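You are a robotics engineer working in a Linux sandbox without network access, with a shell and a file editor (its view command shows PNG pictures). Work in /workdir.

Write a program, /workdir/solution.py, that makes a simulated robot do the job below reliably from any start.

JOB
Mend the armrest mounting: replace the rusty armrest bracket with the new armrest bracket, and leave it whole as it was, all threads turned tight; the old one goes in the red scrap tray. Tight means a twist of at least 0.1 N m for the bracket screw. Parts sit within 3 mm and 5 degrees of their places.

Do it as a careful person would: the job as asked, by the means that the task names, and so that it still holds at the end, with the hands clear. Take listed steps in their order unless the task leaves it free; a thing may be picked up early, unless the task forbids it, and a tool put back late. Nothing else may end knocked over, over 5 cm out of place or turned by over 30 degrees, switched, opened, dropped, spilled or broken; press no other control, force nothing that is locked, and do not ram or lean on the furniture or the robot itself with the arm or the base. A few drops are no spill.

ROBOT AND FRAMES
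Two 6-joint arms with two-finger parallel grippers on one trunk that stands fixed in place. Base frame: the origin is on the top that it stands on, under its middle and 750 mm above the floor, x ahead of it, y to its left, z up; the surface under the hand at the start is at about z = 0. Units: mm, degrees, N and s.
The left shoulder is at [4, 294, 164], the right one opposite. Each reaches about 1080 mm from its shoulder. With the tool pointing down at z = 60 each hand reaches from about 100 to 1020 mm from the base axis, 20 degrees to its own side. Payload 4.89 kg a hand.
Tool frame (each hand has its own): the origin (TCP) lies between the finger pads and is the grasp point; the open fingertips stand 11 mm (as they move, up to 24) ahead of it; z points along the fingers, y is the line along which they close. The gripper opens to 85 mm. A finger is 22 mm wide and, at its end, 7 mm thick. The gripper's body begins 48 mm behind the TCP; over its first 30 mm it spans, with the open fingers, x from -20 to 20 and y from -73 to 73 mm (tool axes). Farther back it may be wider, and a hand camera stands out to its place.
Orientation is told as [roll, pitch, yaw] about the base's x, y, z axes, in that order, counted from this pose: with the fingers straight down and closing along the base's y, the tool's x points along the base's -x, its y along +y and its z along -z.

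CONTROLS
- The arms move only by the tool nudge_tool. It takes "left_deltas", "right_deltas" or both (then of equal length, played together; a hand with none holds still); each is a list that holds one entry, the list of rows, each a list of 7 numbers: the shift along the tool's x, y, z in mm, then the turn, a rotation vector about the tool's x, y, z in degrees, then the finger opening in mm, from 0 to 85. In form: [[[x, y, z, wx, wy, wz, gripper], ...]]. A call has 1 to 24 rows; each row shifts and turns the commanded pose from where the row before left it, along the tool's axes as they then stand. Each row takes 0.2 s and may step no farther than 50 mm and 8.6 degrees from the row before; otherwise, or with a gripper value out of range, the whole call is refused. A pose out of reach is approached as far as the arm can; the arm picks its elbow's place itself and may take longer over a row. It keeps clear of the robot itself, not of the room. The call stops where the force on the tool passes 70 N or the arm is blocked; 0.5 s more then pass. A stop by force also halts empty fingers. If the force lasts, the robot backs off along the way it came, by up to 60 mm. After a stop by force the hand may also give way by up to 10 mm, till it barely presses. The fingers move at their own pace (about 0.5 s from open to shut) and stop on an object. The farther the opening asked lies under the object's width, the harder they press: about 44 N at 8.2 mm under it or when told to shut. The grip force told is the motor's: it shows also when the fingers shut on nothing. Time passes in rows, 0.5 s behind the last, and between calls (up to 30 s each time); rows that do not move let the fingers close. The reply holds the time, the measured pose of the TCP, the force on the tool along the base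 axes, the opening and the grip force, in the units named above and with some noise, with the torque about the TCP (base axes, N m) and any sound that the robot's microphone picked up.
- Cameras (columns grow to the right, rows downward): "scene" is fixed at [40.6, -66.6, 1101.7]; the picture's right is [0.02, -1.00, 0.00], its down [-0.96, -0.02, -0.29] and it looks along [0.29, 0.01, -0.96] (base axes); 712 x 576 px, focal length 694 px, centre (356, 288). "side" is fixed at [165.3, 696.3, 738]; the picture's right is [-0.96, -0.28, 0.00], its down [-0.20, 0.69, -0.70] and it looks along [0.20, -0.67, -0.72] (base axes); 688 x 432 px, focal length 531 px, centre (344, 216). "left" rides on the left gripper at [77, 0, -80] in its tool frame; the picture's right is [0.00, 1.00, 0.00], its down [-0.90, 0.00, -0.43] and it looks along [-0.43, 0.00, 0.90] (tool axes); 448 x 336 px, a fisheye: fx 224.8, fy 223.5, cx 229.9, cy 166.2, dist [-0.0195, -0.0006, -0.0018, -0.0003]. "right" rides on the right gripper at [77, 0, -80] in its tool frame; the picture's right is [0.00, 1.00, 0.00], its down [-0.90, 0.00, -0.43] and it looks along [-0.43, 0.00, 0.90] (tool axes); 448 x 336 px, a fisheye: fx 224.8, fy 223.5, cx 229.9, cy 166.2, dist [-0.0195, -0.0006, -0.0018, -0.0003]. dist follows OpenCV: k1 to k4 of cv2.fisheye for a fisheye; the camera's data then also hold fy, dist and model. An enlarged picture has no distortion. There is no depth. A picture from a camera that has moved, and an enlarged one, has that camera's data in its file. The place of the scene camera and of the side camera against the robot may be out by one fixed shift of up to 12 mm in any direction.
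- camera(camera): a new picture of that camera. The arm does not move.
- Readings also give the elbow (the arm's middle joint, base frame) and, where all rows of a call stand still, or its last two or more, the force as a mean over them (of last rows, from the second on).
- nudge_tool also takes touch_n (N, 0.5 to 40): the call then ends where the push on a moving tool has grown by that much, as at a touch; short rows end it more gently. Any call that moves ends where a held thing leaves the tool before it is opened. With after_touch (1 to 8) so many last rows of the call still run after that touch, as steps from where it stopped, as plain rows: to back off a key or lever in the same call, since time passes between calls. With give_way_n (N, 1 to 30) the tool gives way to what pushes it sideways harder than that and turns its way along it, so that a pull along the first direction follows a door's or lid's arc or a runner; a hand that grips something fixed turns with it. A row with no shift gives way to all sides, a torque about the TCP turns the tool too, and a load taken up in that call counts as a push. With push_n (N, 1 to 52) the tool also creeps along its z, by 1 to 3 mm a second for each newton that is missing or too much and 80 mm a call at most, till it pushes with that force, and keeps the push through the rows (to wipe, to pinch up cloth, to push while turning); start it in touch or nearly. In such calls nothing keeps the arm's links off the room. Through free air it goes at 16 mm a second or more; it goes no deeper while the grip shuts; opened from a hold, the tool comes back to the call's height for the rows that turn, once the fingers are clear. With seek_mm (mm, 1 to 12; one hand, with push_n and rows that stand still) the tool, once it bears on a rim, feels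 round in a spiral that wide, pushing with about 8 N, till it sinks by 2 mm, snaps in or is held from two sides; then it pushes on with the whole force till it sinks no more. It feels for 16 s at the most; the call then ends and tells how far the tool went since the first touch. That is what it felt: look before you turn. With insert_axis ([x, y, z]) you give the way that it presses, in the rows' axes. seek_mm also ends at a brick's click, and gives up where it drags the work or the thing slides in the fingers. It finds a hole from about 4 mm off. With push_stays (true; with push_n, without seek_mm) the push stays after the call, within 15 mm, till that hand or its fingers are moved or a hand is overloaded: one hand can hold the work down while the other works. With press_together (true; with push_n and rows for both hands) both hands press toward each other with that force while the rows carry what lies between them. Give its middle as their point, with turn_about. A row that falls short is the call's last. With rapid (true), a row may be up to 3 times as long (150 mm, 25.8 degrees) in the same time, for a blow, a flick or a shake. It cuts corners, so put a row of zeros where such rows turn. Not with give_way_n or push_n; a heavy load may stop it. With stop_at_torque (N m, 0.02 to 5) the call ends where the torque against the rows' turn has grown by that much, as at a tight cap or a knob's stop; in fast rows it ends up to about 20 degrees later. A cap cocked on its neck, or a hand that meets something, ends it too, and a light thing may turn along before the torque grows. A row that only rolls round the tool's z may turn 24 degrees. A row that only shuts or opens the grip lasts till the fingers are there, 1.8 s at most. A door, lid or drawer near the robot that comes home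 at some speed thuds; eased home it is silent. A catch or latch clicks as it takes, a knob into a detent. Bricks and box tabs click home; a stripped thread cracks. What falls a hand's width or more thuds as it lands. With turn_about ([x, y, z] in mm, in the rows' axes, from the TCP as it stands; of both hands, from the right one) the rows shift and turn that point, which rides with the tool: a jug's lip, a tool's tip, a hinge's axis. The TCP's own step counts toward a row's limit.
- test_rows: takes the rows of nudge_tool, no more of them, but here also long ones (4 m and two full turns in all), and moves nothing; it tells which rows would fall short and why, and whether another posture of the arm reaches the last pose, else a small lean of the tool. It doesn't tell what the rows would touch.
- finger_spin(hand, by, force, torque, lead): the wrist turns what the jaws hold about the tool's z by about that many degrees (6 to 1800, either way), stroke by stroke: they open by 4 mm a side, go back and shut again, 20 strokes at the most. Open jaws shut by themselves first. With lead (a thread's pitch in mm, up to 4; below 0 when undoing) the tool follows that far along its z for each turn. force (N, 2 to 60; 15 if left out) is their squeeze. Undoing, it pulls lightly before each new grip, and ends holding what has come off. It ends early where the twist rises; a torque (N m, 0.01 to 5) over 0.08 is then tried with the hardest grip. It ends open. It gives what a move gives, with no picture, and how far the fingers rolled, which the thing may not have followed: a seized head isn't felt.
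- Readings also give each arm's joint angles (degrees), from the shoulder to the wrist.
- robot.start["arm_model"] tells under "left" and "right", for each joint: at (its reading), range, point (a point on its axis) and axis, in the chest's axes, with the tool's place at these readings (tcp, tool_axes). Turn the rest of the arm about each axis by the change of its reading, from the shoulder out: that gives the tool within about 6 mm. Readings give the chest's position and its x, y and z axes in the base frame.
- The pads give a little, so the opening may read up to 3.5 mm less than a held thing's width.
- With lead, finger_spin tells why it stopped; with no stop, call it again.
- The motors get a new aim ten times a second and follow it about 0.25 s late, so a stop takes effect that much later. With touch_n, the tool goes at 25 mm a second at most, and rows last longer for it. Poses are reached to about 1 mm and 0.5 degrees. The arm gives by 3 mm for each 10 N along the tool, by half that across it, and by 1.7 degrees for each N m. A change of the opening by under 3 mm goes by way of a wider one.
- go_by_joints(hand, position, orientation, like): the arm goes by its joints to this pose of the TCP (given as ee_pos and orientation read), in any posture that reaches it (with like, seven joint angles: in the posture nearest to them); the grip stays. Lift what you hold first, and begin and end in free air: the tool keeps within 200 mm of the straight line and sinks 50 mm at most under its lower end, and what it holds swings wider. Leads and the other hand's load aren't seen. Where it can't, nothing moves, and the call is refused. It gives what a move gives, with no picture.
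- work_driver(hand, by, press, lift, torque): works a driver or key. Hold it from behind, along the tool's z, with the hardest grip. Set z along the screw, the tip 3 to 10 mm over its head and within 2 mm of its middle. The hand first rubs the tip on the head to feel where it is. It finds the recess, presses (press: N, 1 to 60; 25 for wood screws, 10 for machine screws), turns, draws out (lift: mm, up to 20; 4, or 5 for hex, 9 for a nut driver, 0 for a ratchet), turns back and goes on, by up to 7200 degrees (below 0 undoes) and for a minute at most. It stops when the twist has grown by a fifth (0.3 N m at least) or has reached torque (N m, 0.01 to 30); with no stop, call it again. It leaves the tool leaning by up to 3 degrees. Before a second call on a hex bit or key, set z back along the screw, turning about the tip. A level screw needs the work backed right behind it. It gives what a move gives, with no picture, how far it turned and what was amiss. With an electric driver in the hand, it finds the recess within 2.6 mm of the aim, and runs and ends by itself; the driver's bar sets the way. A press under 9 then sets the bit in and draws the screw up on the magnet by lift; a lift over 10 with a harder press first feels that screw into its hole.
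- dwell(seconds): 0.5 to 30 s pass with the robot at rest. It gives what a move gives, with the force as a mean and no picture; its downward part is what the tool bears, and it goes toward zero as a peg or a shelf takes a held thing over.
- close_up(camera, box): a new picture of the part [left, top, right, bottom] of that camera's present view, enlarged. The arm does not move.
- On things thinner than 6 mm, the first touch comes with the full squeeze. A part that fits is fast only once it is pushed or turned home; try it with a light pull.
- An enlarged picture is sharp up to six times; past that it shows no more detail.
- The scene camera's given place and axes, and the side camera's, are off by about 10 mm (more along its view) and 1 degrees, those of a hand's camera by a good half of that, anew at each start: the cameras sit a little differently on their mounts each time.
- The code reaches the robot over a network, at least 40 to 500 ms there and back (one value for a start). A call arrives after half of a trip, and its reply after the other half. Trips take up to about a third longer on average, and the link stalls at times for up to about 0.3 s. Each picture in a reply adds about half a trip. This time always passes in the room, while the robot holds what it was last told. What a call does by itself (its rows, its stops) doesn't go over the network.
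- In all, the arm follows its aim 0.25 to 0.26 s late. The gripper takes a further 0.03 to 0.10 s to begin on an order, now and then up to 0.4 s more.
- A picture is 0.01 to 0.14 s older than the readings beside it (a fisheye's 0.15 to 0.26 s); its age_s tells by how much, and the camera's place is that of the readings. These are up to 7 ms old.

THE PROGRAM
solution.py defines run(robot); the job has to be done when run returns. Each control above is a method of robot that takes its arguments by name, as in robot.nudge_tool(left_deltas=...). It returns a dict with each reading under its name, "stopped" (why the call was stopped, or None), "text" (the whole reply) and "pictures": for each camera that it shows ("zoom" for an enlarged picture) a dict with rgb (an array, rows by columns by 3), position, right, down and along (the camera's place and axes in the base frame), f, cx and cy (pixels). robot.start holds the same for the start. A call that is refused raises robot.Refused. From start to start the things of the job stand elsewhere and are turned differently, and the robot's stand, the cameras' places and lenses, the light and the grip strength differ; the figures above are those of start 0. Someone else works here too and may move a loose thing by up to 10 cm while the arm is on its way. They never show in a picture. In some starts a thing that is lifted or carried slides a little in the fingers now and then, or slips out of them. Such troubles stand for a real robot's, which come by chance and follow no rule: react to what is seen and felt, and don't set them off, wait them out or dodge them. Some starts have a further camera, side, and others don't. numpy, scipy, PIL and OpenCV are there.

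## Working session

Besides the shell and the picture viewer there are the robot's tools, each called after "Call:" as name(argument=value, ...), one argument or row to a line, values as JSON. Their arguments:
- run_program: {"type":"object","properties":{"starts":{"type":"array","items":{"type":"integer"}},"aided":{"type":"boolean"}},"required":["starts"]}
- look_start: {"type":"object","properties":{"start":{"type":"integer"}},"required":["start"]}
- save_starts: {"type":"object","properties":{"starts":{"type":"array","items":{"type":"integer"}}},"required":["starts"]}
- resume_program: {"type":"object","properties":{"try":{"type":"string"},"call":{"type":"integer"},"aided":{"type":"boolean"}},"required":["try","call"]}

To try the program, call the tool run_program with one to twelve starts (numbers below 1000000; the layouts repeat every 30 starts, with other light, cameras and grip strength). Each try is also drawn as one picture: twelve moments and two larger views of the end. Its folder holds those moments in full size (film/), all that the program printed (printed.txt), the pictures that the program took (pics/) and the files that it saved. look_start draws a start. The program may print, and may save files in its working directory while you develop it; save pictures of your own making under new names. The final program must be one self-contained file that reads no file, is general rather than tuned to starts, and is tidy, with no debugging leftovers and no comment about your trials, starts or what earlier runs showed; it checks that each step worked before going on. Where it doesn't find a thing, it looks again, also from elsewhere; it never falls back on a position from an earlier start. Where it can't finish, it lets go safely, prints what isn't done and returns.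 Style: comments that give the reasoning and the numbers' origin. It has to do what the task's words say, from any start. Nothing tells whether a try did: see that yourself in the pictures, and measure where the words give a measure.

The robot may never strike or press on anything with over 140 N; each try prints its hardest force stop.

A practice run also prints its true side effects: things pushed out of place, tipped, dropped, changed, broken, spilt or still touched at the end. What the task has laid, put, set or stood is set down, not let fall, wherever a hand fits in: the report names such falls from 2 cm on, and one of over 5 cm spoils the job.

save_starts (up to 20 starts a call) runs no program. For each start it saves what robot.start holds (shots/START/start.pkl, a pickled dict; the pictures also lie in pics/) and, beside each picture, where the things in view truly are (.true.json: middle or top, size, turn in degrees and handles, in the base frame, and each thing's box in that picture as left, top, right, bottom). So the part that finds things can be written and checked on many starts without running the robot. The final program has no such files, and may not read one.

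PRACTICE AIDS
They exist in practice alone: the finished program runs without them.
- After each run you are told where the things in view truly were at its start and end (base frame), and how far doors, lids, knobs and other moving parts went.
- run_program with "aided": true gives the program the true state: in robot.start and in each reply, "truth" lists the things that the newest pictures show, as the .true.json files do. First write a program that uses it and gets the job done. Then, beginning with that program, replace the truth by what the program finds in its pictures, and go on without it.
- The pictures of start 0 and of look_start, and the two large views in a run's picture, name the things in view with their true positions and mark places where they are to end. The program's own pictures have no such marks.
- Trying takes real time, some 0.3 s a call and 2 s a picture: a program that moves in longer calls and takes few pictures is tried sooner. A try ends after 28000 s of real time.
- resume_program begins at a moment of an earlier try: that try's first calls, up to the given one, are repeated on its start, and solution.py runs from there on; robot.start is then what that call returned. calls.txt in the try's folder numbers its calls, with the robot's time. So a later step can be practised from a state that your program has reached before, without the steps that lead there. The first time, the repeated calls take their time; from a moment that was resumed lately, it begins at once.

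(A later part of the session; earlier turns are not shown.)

```bash
cd /workdir; cat src/c_eye.py
```

```text
# -------------------------------------------------------------------- seeing

def told_pose(data):
    """A camera's pose as its picture's data tell it."""
    pose = shift(*data['position'])
    pose[:3, :3] = Rotation.from_matrix(np.column_stack([data['right'], data['down'], data['along']])).as_matrix()
    return pose


def hue(rgb):
    """The logarithms of red/green and of blue/green; the 4 keeps the grain of dark pixels down."""
    return np.log((rgb[..., ::2] + 4) / (rgb[..., 1:2] + 4))


class Picture:
    """An enlarged (hence pinhole) picture of the hand's camera."""

    def __init__(self, data, tool, gap, mount, cast):
        self.rgb = cv2.GaussianBlur(np.asarray(data['rgb'], np.float32), (0, 0), 0.7)
        self.focal, self.cast = data['f'], cast
        self.centre = np.array([data['cx'], data['cy']]) - 0.5  # from pixel corners to pixel middles
        self.told = told_pose(data)
        self.screens = [(tool, solid) for solid in gripper_solids(gap)]
        self.remount(mount)

    def remount(self, mount):
        """Corrects the camera's told place by the step `mount`."""
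        self.pose = self.told @ step(mount)
        self.eye = self.pose[:3, 3]
        return self

    def behind(self, shape, pose):
        """Notes that this thing hides what lies behind it."""
        self.screens = self.screens + [(pose, solid) for solid in shape.solids]
        return self

    def pixels(self, points):
        local = (points - self.eye) @ self.pose[:3, :3]
        return local[..., :2] / np.maximum(local[..., 2:], 1.0) * self.focal + self.centre

    def sight(self, pixel):
        return self.pose[:3, :3] @ unit(np.r_[pixel - self.centre, self.focal])

    def colours(self, pixels, rgb=None):
        """The colours at a 2-D array of pixels; NaN outside the picture."""
        pixels = np.clip(pixels, -9, 9999).astype(np.float32)
        return cv2.remap(self.rgb if rgb is None else rgb, pixels[..., 0], pixels[..., 1],
                         cv2.INTER_LINEAR, borderValue=(np.nan,) * 3)

    def sees(self, points):
        """Which points are in the frame and not behind the gripper or a noted thing."""
        pixels = self.pixels(points)
        seen = np.all((pixels > 3) & (pixels < np.array(self.rgb.shape[1::-1]) - 4), axis=-1)
        for pose, solid in self.screens:
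            seen &= ~solid.hides(apply(inv(pose), points), apply(inv(pose), self.eye))
        return seen

    def likeness(self, rgb, colour):
        """1 inside a colour's ranges, fading to 0 within 10 % outside. What is overexposed may be of any colour."""
        ratios, (low, high) = hue(rgb) - self.cast, np.log(colour).T
        return np.clip(1 + np.minimum(ratios - low, high - ratios).min(axis=-1) / 0.1, 0.7 * (rgb[..., 1] > 245), 1)

    def tint(self, points, colour):
        """How well the picture shows this colour at these points, 0 to 1; NaN if none is seen."""
        points = points[self.sees(points)]
        if not len(points):
            return np.nan
        return float(np.mean(self.likeness(self.colours(self.pixels(points)[None]), colour)))

    def brass(self, blur):
        """A map of how little red and blue the picture shows beside its green, blurred by so many pixels.

        Brass reads 0.3 to 0.7, the block 0.15, the table under 0.1 even in the shade, grey and rust 0 or less.
        """
        index = -np.sum(hue(cv2.GaussianBlur(self.rgb, (0, 0), blur / 2)) - self.cast, axis=-1)
        return cv2.GaussianBlur(np.clip(index, 0.05, 0.35).astype(np.float32), (0, 0), blur)

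    def specks(self, size, count):
        """The lines of sight to the spots, about `size` pixels across, that are more brassy than most round them."""
        inner = self.brass(size / 4)
        rows, columns = np.indices(inner.shape)
        pixels = np.dstack([columns, rows])
        ring = [self.colours(pixels + offset[:2], inner) for offset in circle(1.1 * size, corners=12)]
        score = np.nan_to_num(inner - np.sort(ring, axis=0)[-3])
        for _ in range(count):
            pixel = pixels.reshape(-1, 2)[np.argmax(score)]
            if score.max() > 0.03:
                yield self.sight(pixel)
            score[norm(pixels - pixel, axis=-1) < 1.2 * size] = 0


class Edges:
    """Where a picture shows the edges of a shape that stands at about `pose`.

    Each visible edge point looks across its edge, `reach` mm to either side, for
    the most marked change of colour; a near change is preferred to a far one.
    """

    def __init__(self, picture, shape, pose, reach):
        self.picture, self.tolerance = picture, shape.tolerance
        index = shape.visible(apply(inv(pose), picture.eye))
        index = index[picture.sees(apply(pose, shape.points[index]))]
        self.points, self.weight = shape.points[index], shape.weights[index]
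        world = apply(pose, self.points)
        pixels = picture.pixels(world)
        self.scale = norm(world - picture.eye, axis=1) / picture.focal  # mm a pixel
        along = unit(picture.pixels(apply(pose, self.points + 0.1 * shape.tangents[index])) - pixels)
        self.across = along @ [[0, 1], [-1, 0]]
        self.found, self.clear = pixels, np.zeros(len(index))
        if not len(index):
            return
        span = max(2.5, reach / np.median(self.scale))
        offsets = np.arange(-np.ceil(2 * span) - 2, np.ceil(2 * span) + 3) / 2
        line = pixels[:, None] + offsets[:, None] * self.across[:, None]
        profile = sum(picture.colours(line + side * along[:, None]) for side in (-1.5, 0, 1.5)) / 3
        # Sensor noise grows with the root of the brightness, so the root evens it out.
        change = np.nan_to_num(norm(np.sqrt(profile[:, 2:]) - np.sqrt(profile[:, :-2]), axis=-1))
        before, here, after = change[:, :-2], change[:, 1:-1], change[:, 2:]
        offsets = offsets[2:-2]
        marked = here / (here + 0.35) * ((here >= before) & (here > after))
        best = np.arange(len(index)), np.argmax(marked * np.exp(-(offsets / span) ** 2), axis=1)
        bend = np.minimum(before[best] + after[best] - 2 * here[best], -1e-6)
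        offset = offsets[best[1]] + np.clip((before[best] - after[best]) / bend / 4, -0.25, 0.25)
        self.found = pixels + offset[:, None] * self.across
        self.clear = np.clip(marked[best] / 0.2 - 0.6, 0, 1)  # grain alone stays under 0.12

    def misses(self, pose):
        """By how many mm the model's edges miss those found."""
        pixels = self.picture.pixels(apply(pose, self.points))
        return np.sum((pixels - self.found) * self.across, axis=1) * self.scale

    def costs(self, pose, slack):
        """The misses, cut down so that a point that took a wrong edge hardly pulls."""
        misses = self.misses(pose) / slack
        return np.sign(misses) * np.sqrt(np.log1p(misses ** 2) * self.clear * self.weight)

    def agreement(self, pose):
        """The share of the model's visible edges that the picture bears out."""
        hits = np.abs(self.misses(pose)) < np.maximum(self.tolerance, self.scale)
        return np.sum(self.weight * self.clear * hits) / max(15.0, self.weight.sum())


def fit(shape, picture, guess, doubt, stages=(1, 1, 2, 3, 4)):
    """The pose near `guess` at which the shape best matches the picture, and how well (0 to 1).

    `doubt` says, in the shape's axes, how far each of the three shifts and three
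    turns may be off; 0 holds it fixed. In each of the `stages` the edges look less far.
    """
    doubt, amounts = np.array(doubt, float), np.zeros(6)
    for reach in shape.spacing / np.array(stages):
        edges = Edges(picture, shape, guess @ step(amounts * doubt), reach)
        amounts = least_squares(lambda trial: np.r_[trial, edges.costs(guess @ step(trial * doubt), reach / 3)],
                                amounts, max_nfev=12).x
    pose = guess @ step(amounts * doubt)
    return pose, edges.agreement(pose)


def search(shape, picture, guesses, radius, count, apart=False):
    """The `count` likeliest poses of a shape (if `apart`, each at another place), with scores from 0 to 1.

    Each of the guesses (which differ in turn or height) is tried at every level
    shift within `radius`. For this the picture is redrawn from straight above,
    once for each height at which the shape has edges or colours.
    """
    middle = guesses[0][:3, 3]
    pixel = norm(picture.eye - middle) / picture.focal
    cell = max(radius / 80, shape.spacing / 2, 1.3 * pixel)
    outline = np.vstack([shape.points] + [points for points, _ in shape.patches])
    extent = max(np.abs(apply(guess, outline) - middle)[:, :2].max() for guess in guesses)
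    span, border = int(radius / cell), int(extent / cell) + 2
    ticks = np.arange(-span - border, span + border + 1) * cell
    grid = np.stack(np.meshgrid(ticks, ticks, 0.0, indexing='ij'), axis=-1)[:, :, 0] + middle
    smooth = cv2.GaussianBlur(picture.rgb, (0, 0), 0.4 * cell / pixel)

    @cache
    def view(height):
        colours = picture.colours(picture.pixels(grid + [0, 0, height * cell]), smooth)
        return colours, *np.gradient(np.sqrt(colours), axis=(0, 1))

    @cache
    def evidence(height, kind):
        """A map of a colour (a pair of ranges), or of edges that run one way (an angle)."""
        colours, dx, dy = view(height)
        if isinstance(kind, tuple):
            return np.nan_to_num(picture.likeness(colours, kind)).astype(np.float32)
        c, s = float(np.cos(np.radians(kind))), float(np.sin(np.radians(kind)))
        change = np.nan_to_num(np.maximum(norm(c * dy - s * dx, axis=-1) - norm(c * dx + s * dy, axis=-1), 0))
        return cv2.GaussianBlur(change / (change + 0.2), (0, 0), 0.7)

    def mean(points, kinds, weights):
        total = np.zeros((2 * span + 1,) * 2, np.float32)
        cells = np.round((points - middle) / cell).astype(int) + [border, border, 0]
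        for (i, j, height), kind, weight in zip(cells, kinds, weights):
            total += weight * evidence(height, kind)[i:i + len(total), j:j + len(total)]
        return total / max(sum(weights), 1e-6)

    scores = []
    for guess in guesses:
        index = shape.visible(apply(inv(guess), picture.eye))
        index = index[::len(index) // 120 + 1]
        points, tangents = apply(guess, shape.points[index]), shape.tangents[index] @ guess[:3, :3].T
        sight = points - picture.eye
        tangents = tangents - sight * tangents[:, 2:] / sight[:, 2:]  # as they run on the map
        angles = np.round(np.degrees(np.arctan2(tangents[:, 1], tangents[:, 0])) / 15) % 12 * 15
        score = mean(points, angles, shape.weights[index])
        for points, colour in shape.patches:
            score *= 0.1 + 0.9 * mean(apply(guess, points), [colour] * len(points), [1] * len(points))
        scores.append(score)
    scores, results = np.array(scores), []
    for _ in range(count):
        k, i, j = np.unravel_index(np.argmax(scores), scores.shape)
        results.append((shift((i - span) * cell, (j - span) * cell) @ guesses[k], float(scores[k, i, j])))
        scores[slice(None) if apart else k, max(i - 6, 0):i + 7, max(j - 6, 0):j + 7] = 0
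    return results


def locate(shape, picture, guesses, radius, doubt, least=0.5):
    """The shape's pose near the guesses, or None unless its colours and `least` of its edges show there."""
    best = None
    for guess in guesses[:1] + [hit for hit, _ in search(shape, picture, guesses, radius, 12)]:
        pose, share = fit(shape, picture, guess, doubt)
        tints = [picture.tint(apply(pose, points), colour) for points, colour in shape.patches]
        if share > least and not any(tint < 0.4 for tint in tints):
            best, least = pose, share
        if least > 0.9:
            break
    return best


def match_brass(shape, pictures, guesses, radius):
    """The guess, shifted by up to `radius`, whose silhouettes cover most brass in the pictures, or None.

    Brass in a silhouette counts for it and anything else against it, so a pose can neither leave brass out nor
    take background in. The lines of sight to the best place in each picture then cross at the thing.
    """
    origin, covers, lines = guesses[0][:3, 3], [], []
    for picture in pictures:
        scale = picture.focal / norm(picture.eye - origin)
        brass = picture.brass(0.4 * scale)
        pixels = np.dstack(np.indices(brass.shape)[::-1])
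        near = norm(pixels - picture.pixels(origin), axis=-1) < radius * scale
        ground, peak = np.median(brass), max(0.25, brass[near].max(initial=0))
        brass = np.minimum((brass - ground) / (peak - ground + 1e-3), 1) - 0.45
        half = int(scale * norm(shape.points, axis=1).max())
        for guess in guesses:
            mask = np.zeros((2 * half + 1,) * 2, np.float32)
            for solid in shape.solids:
                corners = picture.pixels(apply(guess, solid.hull.points)) - picture.pixels(guess[:3, 3]) + half
                cv2.fillConvexPoly(mask, cv2.convexHull(corners.round().astype(np.int32)), 1.0)
            cover = np.where(near, cv2.filter2D(brass, -1, mask) / scale ** 2, -99)
            covers.append(cover.max())
            lines.append((picture.eye, picture.sight(pixels.reshape(-1, 2)[np.argmax(cover)])))
    covers = np.reshape(covers, (len(pictures), -1))
    clear = np.flatnonzero(covers.max(axis=1) > 0.5 * covers.max())  # in the others something hides it
    best = np.argmax(covers[clear].sum(axis=0))
    if len(clear) < 2 or covers.max() < 15:  # mm2; a screw gives 30 to 55
        return None
    place, miss = crossing([lines[k * len(guesses) + best] for k in clear])
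    return shift(*(place - guesses[best][:3, 3])) @ guesses[best] if miss < 2.5 else None


def calibrate(shape, pictures, poses, height):
    """The step that corrects the camera's told place, and the share of edges that bear it out.

    `poses` are where each picture alone puts the same unmoved thing. They differ
    only because the camera sits otherwise than told, and the right step makes
    them one, at the thing's known height.
    """
    doubt = np.array([8, 8, 8, 1, 1, 1, 20, 20, 0, 0.3, 0.3, 5.0])
    amounts, first = np.zeros(12), at_height(poses[0], height)
    edge_sets = [Edges(p, shape, pose, 1.0) for p, pose in zip(pictures, poses)]
    for slack in (10, 1, 0.3, 0.2, 0.2):

        def costs(trial):
            for picture in pictures:
                picture.remount((trial * doubt)[:6])
            pose = first @ step((trial * doubt)[6:])
            return np.concatenate([trial * min(1, 0.3 / slack)] + [e.costs(pose, slack) for e in edge_sets])

        amounts = least_squares(costs, amounts, max_nfev=30).x
        mount, pose = (amounts * doubt)[:6], first @ step((amounts * doubt)[6:])
        edge_sets = [Edges(p.remount(mount), shape, pose, min(3.0, 0.6 + slack)) for p in pictures]
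    return mount, pose, np.median([edges.agreement(pose) for edges in edge_sets])
```

```bash
cd /workdir; cat src/d_arm.py src/e_handler.py
```

```text
# -------------------------------------------------------------------- moving

# From the arm's model: the wrist lies 242 mm behind the TCP, in a plane 134 mm beside
# the first axis. With the wrist under 200 mm from that axis the shoulder swings in under it.
WRIST, ARM_OFFSET, NEAREST = np.array([0, 0, -242.0]), 134.0, 200.0


class Arm:
    """One arm: its readings, and its moves as rows of nudge_tool."""

    def __init__(self, robot, side):
        self.robot, self.side = robot, side
        self.foot = np.array(robot.start['arm_model'][side]['point'][0][:2])  # the upright first axis
        self.sound = ''  # the last thing heard
        self.read(robot.start)
        self.aim = self.pose  # the commanded pose, from which rows count
        self.opening = min(85.0, self.gap)

    def read(self, reply):
        self.pose = shift(*reply[self.side + '_ee_pos'])
        self.pose[:3, :3] = Rotation.from_euler('xyz', reply[self.side + '_orientation'], degrees=True).as_matrix()
        self.pose = self.pose @ DOWN
        self.gap = reply[self.side + '_finger_gap']
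        self.force, self.torque = reply[self.side + '_wrist_force'], reply[self.side + '_ft_torque']
        self.roll = reply[self.side + '_joint angles'][6]
        self.sound = next((line for line in reply['text'].splitlines() if line.startswith('heard')), self.sound)

    def rows(self, poses):
        return [[*map(float, between(a, b)), float(self.opening)] for a, b in zip([self.aim] + poses, poses)]

    def nudge(self, poses, **options):
        """Plays one row to each pose. Tells whether a touch ended it; a stop not asked for is a Trouble."""
        try:
            reply = self.robot.nudge_tool(**{self.side + '_deltas': [self.rows(poses)]}, **options)
        except self.robot.Refused as refusal:
            raise Trouble(f'a move was refused: {refusal}') from None
        self.read(reply)
        stop = reply['stopped'] or ''
        touched = 'as much as was asked' in stop
        # The hand scatters by half a millimetre round its aim, so a small miss is believed only in part.
        miss = self.pose[:3, 3] - poses[-1][:3, 3]
        self.aim = shift(*(-0.65 * miss if norm(miss) < 1.5 and not stop else 0 * miss)) @ self.pose
        if stop and not touched and 'seek_mm' not in options:
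            raise Trouble(stop)
        return touched

    def move(self, *poses, pace=45.0, touch=None):
        """Goes through the poses in straight lines, `pace` mm a row. Tells whether it touched."""
        path = []
        for start, end in zip((self.aim,) + poses, poses):
            change = between(start, end)
            count = int(max(norm(change[:3]) / pace, norm(change[3:]) / 7.5)) + 1
            path += [start @ step(change * (k + 1) / count) for k in range(count)]
        if pace > 10:
            path.append(path[-1])  # time to come to rest
        for first in range(0, len(path), 24):
            if self.nudge(path[first:first + 24], **({'touch_n': touch} if touch else {})):
                return True
        # A long move may end up to 2 % of its length off, and a short one makes that up.
        if 5 < norm(between(self.pose, poses[-1])) < 20 and not touch:
            self.nudge([poses[-1]] * 2)
        if norm(between(self.pose, poses[-1])) > 8:
            raise Trouble('the hand has not got to where it was sent')
        return False

    def rise(self, by, pace=10.0):
        self.move(raised(self.aim, by), pace=pace)

    def bring(self, point, goal, **options):
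        """Shifts the hand, without turning it, so that a point of the tool frame comes to `goal`."""
        return self.move(shift(*(goal - apply(self.aim, point))) @ self.aim, **options)

    def fingers(self, opening):
        self.opening = opening
        self.nudge([self.aim])

    def polar(self, pose):
        """The wrist's distance and bearing from the first axis, and the last joint's angle."""
        out = apply(pose, WRIST)[:2] - self.foot
        slant = np.degrees(np.arcsin(ARM_OFFSET / max(norm(out), ARM_OFFSET)))
        return np.array([norm(out), bearing(out), wrap(heading(pose) - bearing(out) - slant)])

    def route(self, goal, height):
        """Poses that lead to `goal`: up, round the arm's foot at that height, and down.

        The hand turns the way that keeps the last joint within its range.
        """
        start, end = self.polar(self.aim), self.polar(goal)
        start[2] = self.roll + wrap(start[2] - self.roll)
        tilts = [turn(z=-heading(pose)) @ shift(*-pose[:3, 3]) @ pose for pose in (self.aim, goal)]
        height = max(height, self.aim[2, 3], goal[2, 3])
        count = int(max(abs(end[1] - start[1]) / 20, abs(end[2] - start[2]) / 60)) + 1
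        poses = []
        for share in np.linspace(0, 1, count + 1):
            distance, angle, roll = start + share * (end - start)
            slant = np.degrees(np.arcsin(ARM_OFFSET / max(distance, ARM_OFFSET)))
            pose = turn(z=roll + angle + slant) @ tilts[0] @ step(share * between(*tilts))
            wrist = self.foot + apply(turn(z=angle), [distance, 0, 0])[:2]
            poses.append(shift(*(wrist - apply(pose, WRIST)[:2]), height) @ pose)
        return poses + [goal]

    def reaches(self, goal, height):
        """Whether the arm gets to `goal`, with its shoulder clear of what stands under the hand."""
        if self.polar(goal)[0] < NEAREST:
            return False
        try:
            reply = self.robot.test_rows(**{self.side + '_deltas': [self.rows(self.route(goal, height))]})
        except self.robot.Refused:
            return False
        return 'every row is in reach' in reply['text']


class Camera:
    """A hand's camera."""

    def __init__(self, arm):
        self.arm, self.lens = arm, arm.robot.start['pictures'][arm.side]
        self.offset = inv(arm.pose) @ told_pose(self.lens)
        self.mount = np.zeros(6)
        # The darker pixels of the picture's lower third are the gripper. In neutral light its red/green is 1.04
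        # and its blue/green 0.95, and brighter things take on four fifths of the cast that it shows.
        lower = self.lens['rgb'][-110:-15, 60:-60].reshape(-1, 3).astype(float)
        gripper = lower[np.argsort(lower.sum(axis=1))][len(lower) // 10:len(lower) * 4 // 9]
        self.cast = 0.8 * (hue(gripper.mean(axis=0)) - np.log([1.04, 0.95]))

    def pose(self):
        return self.arm.pose @ self.offset @ step(self.mount)

    def take(self, points, margin=0.0):
        """An enlarged picture of these points and `margin` mm round them."""
        lens = self.lens
        local = apply(inv(self.pose()), np.atleast_2d(points))
        angle = np.arctan2(norm(local[:, :2], axis=1), local[:, 2])[:, None]
        pixels = unit(local[:, :2]) * lens['f'] * angle * (1 + lens['dist'][0] * angle ** 2) + [lens['cx'], lens['cy']]
        extra = lens['f'] * np.arctan(margin / norm(local, axis=1))[:, None]
        size = np.array(lens['rgb'].shape[1::-1]) - 1
        low, high = np.clip([(pixels - extra).min(axis=0), (pixels + extra).max(axis=0)], 0, size)
        # A box of 76 pixels is the sixfold enlargement; past 330 the picture's rim is drawn out.
        half = np.clip((high - low) / 2, 38, [170, 165])
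        middle = np.clip((low + high) / 2, half, size - half)
        corners = [int(c) for c in np.r_[middle - half, middle + half]]
        reply = self.arm.robot.close_up(camera=self.arm.side, box=corners)
        return Picture(reply['pictures']['zoom'], self.arm.pose, self.arm.gap, self.mount, self.cast)

    def vantage(self, point, distance, yaw=0.0, slant=20.0, pitch=0.0):
        """The hand pose from which the point is seen `slant` degrees from the hand's axis.

        25 degrees is the picture's middle; the fingertips begin at about 33.
        """
        sight = apply(turn(y=-slant), [0, 0, distance])
        return level(point, yaw) @ turn(y=-pitch) @ DOWN @ shift(*-(self.offset[:3, 3] + sight))


# ------------------------------------------------- finding, taking, setting down

class Thing:
    """A thing of the job and its last known pose.

    rests: the heights and tilts at which it may lie. yaws: its headings that look different.
    """

    def __init__(self, name, shape, rests, yaws=(-180, 180)):
        self.name, self.shape, self.yaws = name, shape, yaws
        self.rests = [shift(z=rest) if np.isscalar(rest) else rest for rest in rests]
        self.pose = None

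    def guesses(self, place):
        """Every way in which it may lie at a place, so finely turned that its ends are within 3 mm."""
        reach = norm(self.shape.points[:, :2], axis=1).max()
        return [level([*place, 0], yaw) @ rest for rest in self.rests
                for yaw in np.arange(*self.yaws, min(6, np.degrees(6 / reach)))]

    def lookouts(self):
        """The places over which to look for it: its last one, then ever farther off."""
        if self.pose is None:
            return LOOKOUTS
        last = self.pose[:2, 3]
        return [last] + sorted(LOOKOUTS, key=lambda place: norm(last - place))


# Places over which the camera looks round: the arm's half of the table, then its rim.
LOOKOUTS = ((330, 180), (330, -30), (285, 450), (460, 100), (200, 100), (460, 400), (460, -150), (250, -200))
LOOK_SLANT = 8.0  # the middle of the free view, between the picture's edge and the fingertips
# Where a load feels for its seat, round the place that was seen. The holes leave about 1.2 mm of play.
FEELERS = 1.5 * np.array([(0, 0, 0), (1, 0, 0), (-1, 0, 0), (0, 1, 0), (0, -1, 0), (2, 0, 0), (-2, 0, 0)])
SCREW_PLAY = 8  # how much wider than a screw the fingers open; in the block it has close neighbours


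class Handler:
    """The left arm with its camera."""

    def __init__(self, robot):
        self.arm = Arm(robot, 'left')
        self.camera = Camera(self.arm)
        self.load = None  # the thing in the fingers,
        self.grip = None  # its pose in the tool frame,
        self.width = 0.0  # and its width between them
        self.attempt = 0  # how often the present step has failed

    def screens(self):
        """Shapes and poses of things that hide parts of others."""
        return []

    def height(self):
        """The TCP's height at which hand and load pass 12 mm over the highest part of the work."""
        depth = apply(self.grip, self.load.shape.points)[:, 2].max() if self.load else 0
        return MOUNT_Z + SOCKET_TOP + 12 + max(depth + 12, 28)

    def go(self, goal):
        if norm(goal[:2, 3] - self.arm.aim[:2, 3]) < 25 and norm(between(self.arm.aim, goal)[3:]) < 15:
            self.arm.move(goal, pace=20)
        else:
            self.arm.move(*self.arm.route(goal, self.height()), pace=30 if self.load else 45)

    def reachable(self, goals):
        """The first of these hand poses that the arm gets to."""
        for goal in goals:
            if self.arm.reaches(goal, self.height()):
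                return goal
        raise Trouble('it is out of reach')

    def look(self, points, margin):
        picture = self.camera.take(points, margin)
        for shape, pose in self.screens():
            picture.behind(shape, pose)
        return picture.behind(self.load.shape, self.arm.pose @ self.grip) if self.load else picture

    def wide_looks(self, places, radius=330):
        """Wide pictures from high over these places, or from as near as the arm gets."""
        for place in places:
            # Hand and load stay 300 mm up, over the drivers and the leaflet.
            over = self.camera.vantage([*place, 0], max(505, self.height() + 270), slant=LOOK_SLANT)
            for side in ((0, 0), (60, 0), (0, 60), (120, 0), (0, 120), (180, 0), (-60, 180)):
                if self.arm.reaches(shift(*side) @ over, self.height()):
                    self.go(shift(*side) @ over)
                    yield self.look([*place, 0], radius)
                    break

    def sight(self, thing, picture):
        """The pose of a thing in the wide picture just taken, or None.

        The leaflet shows look-alikes, so a find counts only if most of it is in view and an enlarged
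        picture bears it out.
        """
        depth = picture.eye[2] - thing.rests[0][2, 3]
        middle = picture.eye[:2] + [depth * np.tan(np.radians(LOOK_SLANT)), 0]
        found = []
        for pose, _ in search(thing.shape, picture, thing.guesses(middle), 0.6 * depth, 4, apart=True):
            found += search(thing.shape, picture, thing.guesses(pose[:2, 3]), 25, 1)
        for guess, score in sorted(found, key=lambda hit: -hit[1])[:3]:
            if score > 0.3 and np.mean(picture.sees(apply(guess, thing.shape.points))) > 0.75:
                pose = self.measure(thing, guess, 0.6)
                if pose is not None:
                    return pose
        return None

    def whereabouts(self, thing):
        """Poses at which to look for a thing: its last one, then what wide looks show, ever farther off."""
        if thing.pose is not None:
            yield thing.pose
        for picture in self.wide_looks(thing.lookouts()):
            pose = self.sight(thing, picture)
            if pose is not None:
                yield pose

    def measure(self, thing, guess, least=0.5):
        """The thing's pose from an enlarged picture, or None if it is not within 16 mm of `guess`."""
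        picture = self.look(apply(guess, thing.shape.points), 16)
        # A thing's known height tells its distance better than its size does, but only to a calibrated camera.
        loose = len(thing.rests) > 1
        doubt = [3, 3, 3 * loose if self.camera.mount.any() else 8, 3 * loose, 3 * loose, 3]
        return locate(thing.shape, picture, [guess @ turn(z=yaw) for yaw in (0, -2, 2, -4, 4, -6, 6)], 16, doubt, least)

    def find(self, thing, vantage):
        """Measures where a thing is now, from the hand pose that `vantage` gives for it."""
        for guess in self.whereabouts(thing):
            try:
                goal = vantage(guess)
            except Trouble:
                continue
            self.go(goal)
            pose = self.measure(thing, guess)
            if pose is not None:
                thing.pose = pose
                return pose
        raise Unfinished(f'the {thing.name} was not found within reach')

    def survey(self, thing, distance=200.0):
        """Finds a thing from straight above."""
        def vantage(pose):
            return self.reachable(self.camera.vantage(pose[:3, 3], distance, 0, slant) for slant in (18, 5, -8))
        return self.find(thing, vantage)

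    def pick(self, thing, grasps, width, hover):
        """Finds a thing, grips it by the first of `grasps` (in its frame) within reach, and lifts it."""
        def grasp(pose):
            return self.reachable(pose @ candidate for candidate in grasps)

        self.arm.opening = width + 20
        pose = self.find(thing, lambda guess: raised(grasp(guess), hover))
        self.seize(thing, grasp(pose), width)

    def seize(self, thing, grasp, width, opening=0.0):
        arm = self.arm
        arm.move(raised(grasp, 30), pace=20)
        if arm.move(raised(grasp, 10), pace=5, touch=12) or arm.move(grasp, pace=3, touch=8):
            if arm.pose[2, 3] > grasp[2, 3] + 2:
                raise Trouble(f'the fingers met something on the way to the {thing.name}')
            arm.rise(0.8)  # fingertips that scrape as they shut would cock what they take
        arm.fingers(opening)
        if not max(width - 4, opening + 1) < arm.gap < width + 7:
            raise Trouble(f'the fingers shut to {arm.gap:.0f} mm, not on the {thing.name}')
        # The fingers bring the thing into their middle and square to their pads.
        grip = inv(arm.pose) @ thing.pose
        self.load, self.grip, self.width = thing, shift(y=-grip[1, 3]) @ grip, max(width, arm.gap)

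    def lift(self, by):
        """Draws the load straight up, at first gently, in case it is still fast."""
        if self.arm.move(raised(self.arm.aim, 15), pace=3, touch=25):
            raise Trouble(f'the {self.load.name} does not come free')
        self.arm.rise(by - 15, pace=15)

    def check_hold(self):
        """Notes it if the load has slipped out. Tells whether something is held."""
        if self.load and self.arm.gap < max(self.width - 5, self.arm.opening + 1):
            thing, fallen, self.load = self.load, self.arm.pose @ self.grip, None
            if norm(fallen[:2, 3] - thing.pose[:2, 3]) > 20:  # else it is back where it came from
                thing.pose = level([*fallen[:2, 3], 0], heading(fallen)) @ thing.rests[0]
        return self.load is not None

    def inspect(self):
        """Measures how the load sits in the fingers."""
        name, tool = self.load.name, self.arm.pose
        if not self.check_hold():
            raise Trouble(f'the {name} has slipped out')
        pose = self.see_load(tool @ self.grip, tool @ shift(z=fingertip(self.width) - 4))
        if pose is None:
            raise Trouble(f'the {name} does not show in the fingers as it should')
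        self.grip = inv(tool) @ pose

    def see_load(self, last, pads):
        """The load's pose. From its last one it can only have slid or swung between the pads."""
        guesses = [pads @ shift(z=slide) @ turn(y=swing) @ inv(pads) @ last
                   for slide in (0, 4, -4, 8, -8) for swing in sorted(range(-12, 13, 2), key=abs)]
        picture = self.camera.take(apply(last, self.load.shape.points), 14)
        pose = locate(self.load.shape, picture, guesses, 12, [3] * 6)
        if pose is None:
            return None
        # Seen along its length, one edge may have taken the next for its own: finer fits from nearby swings undo that.
        return max((fit(self.load.shape, picture, pads @ turn(y=swing) @ inv(pads) @ pose, [3] * 6, (2, 3, 4, 4))
                    for swing in (0, -1.5, 1.5, -3, 3)), key=lambda result: result[1])[0]

    def set_down(self, goal, entry, slack, point=(0, 0, 0), force=4.0):
        """Lowers the load to the pose `goal` by touch and lets go.

        entry: how far over the goal it can first meet something. slack: by how much it may stop short.
        point: the point of the load whose place matters most.
        """
        arm = self.arm
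        self.go(raised(goal, entry + 12) @ inv(self.grip))
        self.inspect()
        arm.move(raised(goal, entry + 6) @ inv(self.grip), pace=5)
        held, place, short = apply(self.grip, point), apply(goal, point), entry
        for aside in FEELERS:
            short = self.lower(held, place + aside, short, slack, force)
            if short < slack:
                return self.release(goal)
            arm.rise(2.5, pace=3)
        raise Trouble(f'the {self.load.name} stopped {short:.1f} mm short of its place')

    def lower(self, held, place, entry, slack, force):
        """Lowers a point of the tool frame toward a place till it touches; tells how far over it that is.

        The hand strays in a long move, so it goes in short ones till the load is well past `entry`.
        """
        height = entry + 3
        self.arm.bring(held, place + height * UP, pace=3)
        while height > -slack:
            fall = 7 if height > entry - 15 else 20
            height -= fall
            if self.arm.bring(held, place + height * UP, pace=fall / 5.9, touch=force):
                return apply(self.arm.pose, held)[2] - place[2]
        raise Trouble(f'the {self.load.name} met nothing where it was to go')

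    def play(self):
        """How much wider than their load the fingers open."""
        return SCREW_PLAY if self.width < 20 else 14

    def release(self, pose):
        """Lets go of the load, which lies at `pose`, and rises till the fingertips are clear of it."""
        top = apply(pose, self.load.shape.points)[:, 2].max()
        self.load.pose, self.load = pose, None
        self.arm.fingers(self.width + self.play())
        self.arm.move(at_height(self.arm.aim, top + 55), pace=12)

    def persist(self, action, *arguments, tries=9):
        """Does a step, and begins it again after a trouble."""
        for self.attempt in range(tries):
            try:
                return action(*arguments)
            except Trouble as trouble:
                print('trouble:', trouble)
                last = trouble
                self.back_off()
        raise Unfinished(last)

    def back_off(self):
        try:
            if not self.check_hold():
                self.arm.fingers(max(self.arm.gap, self.width + self.play()))
            self.arm.rise(30 if self.load else 60)
        except Trouble:
            self.check_hold()
```

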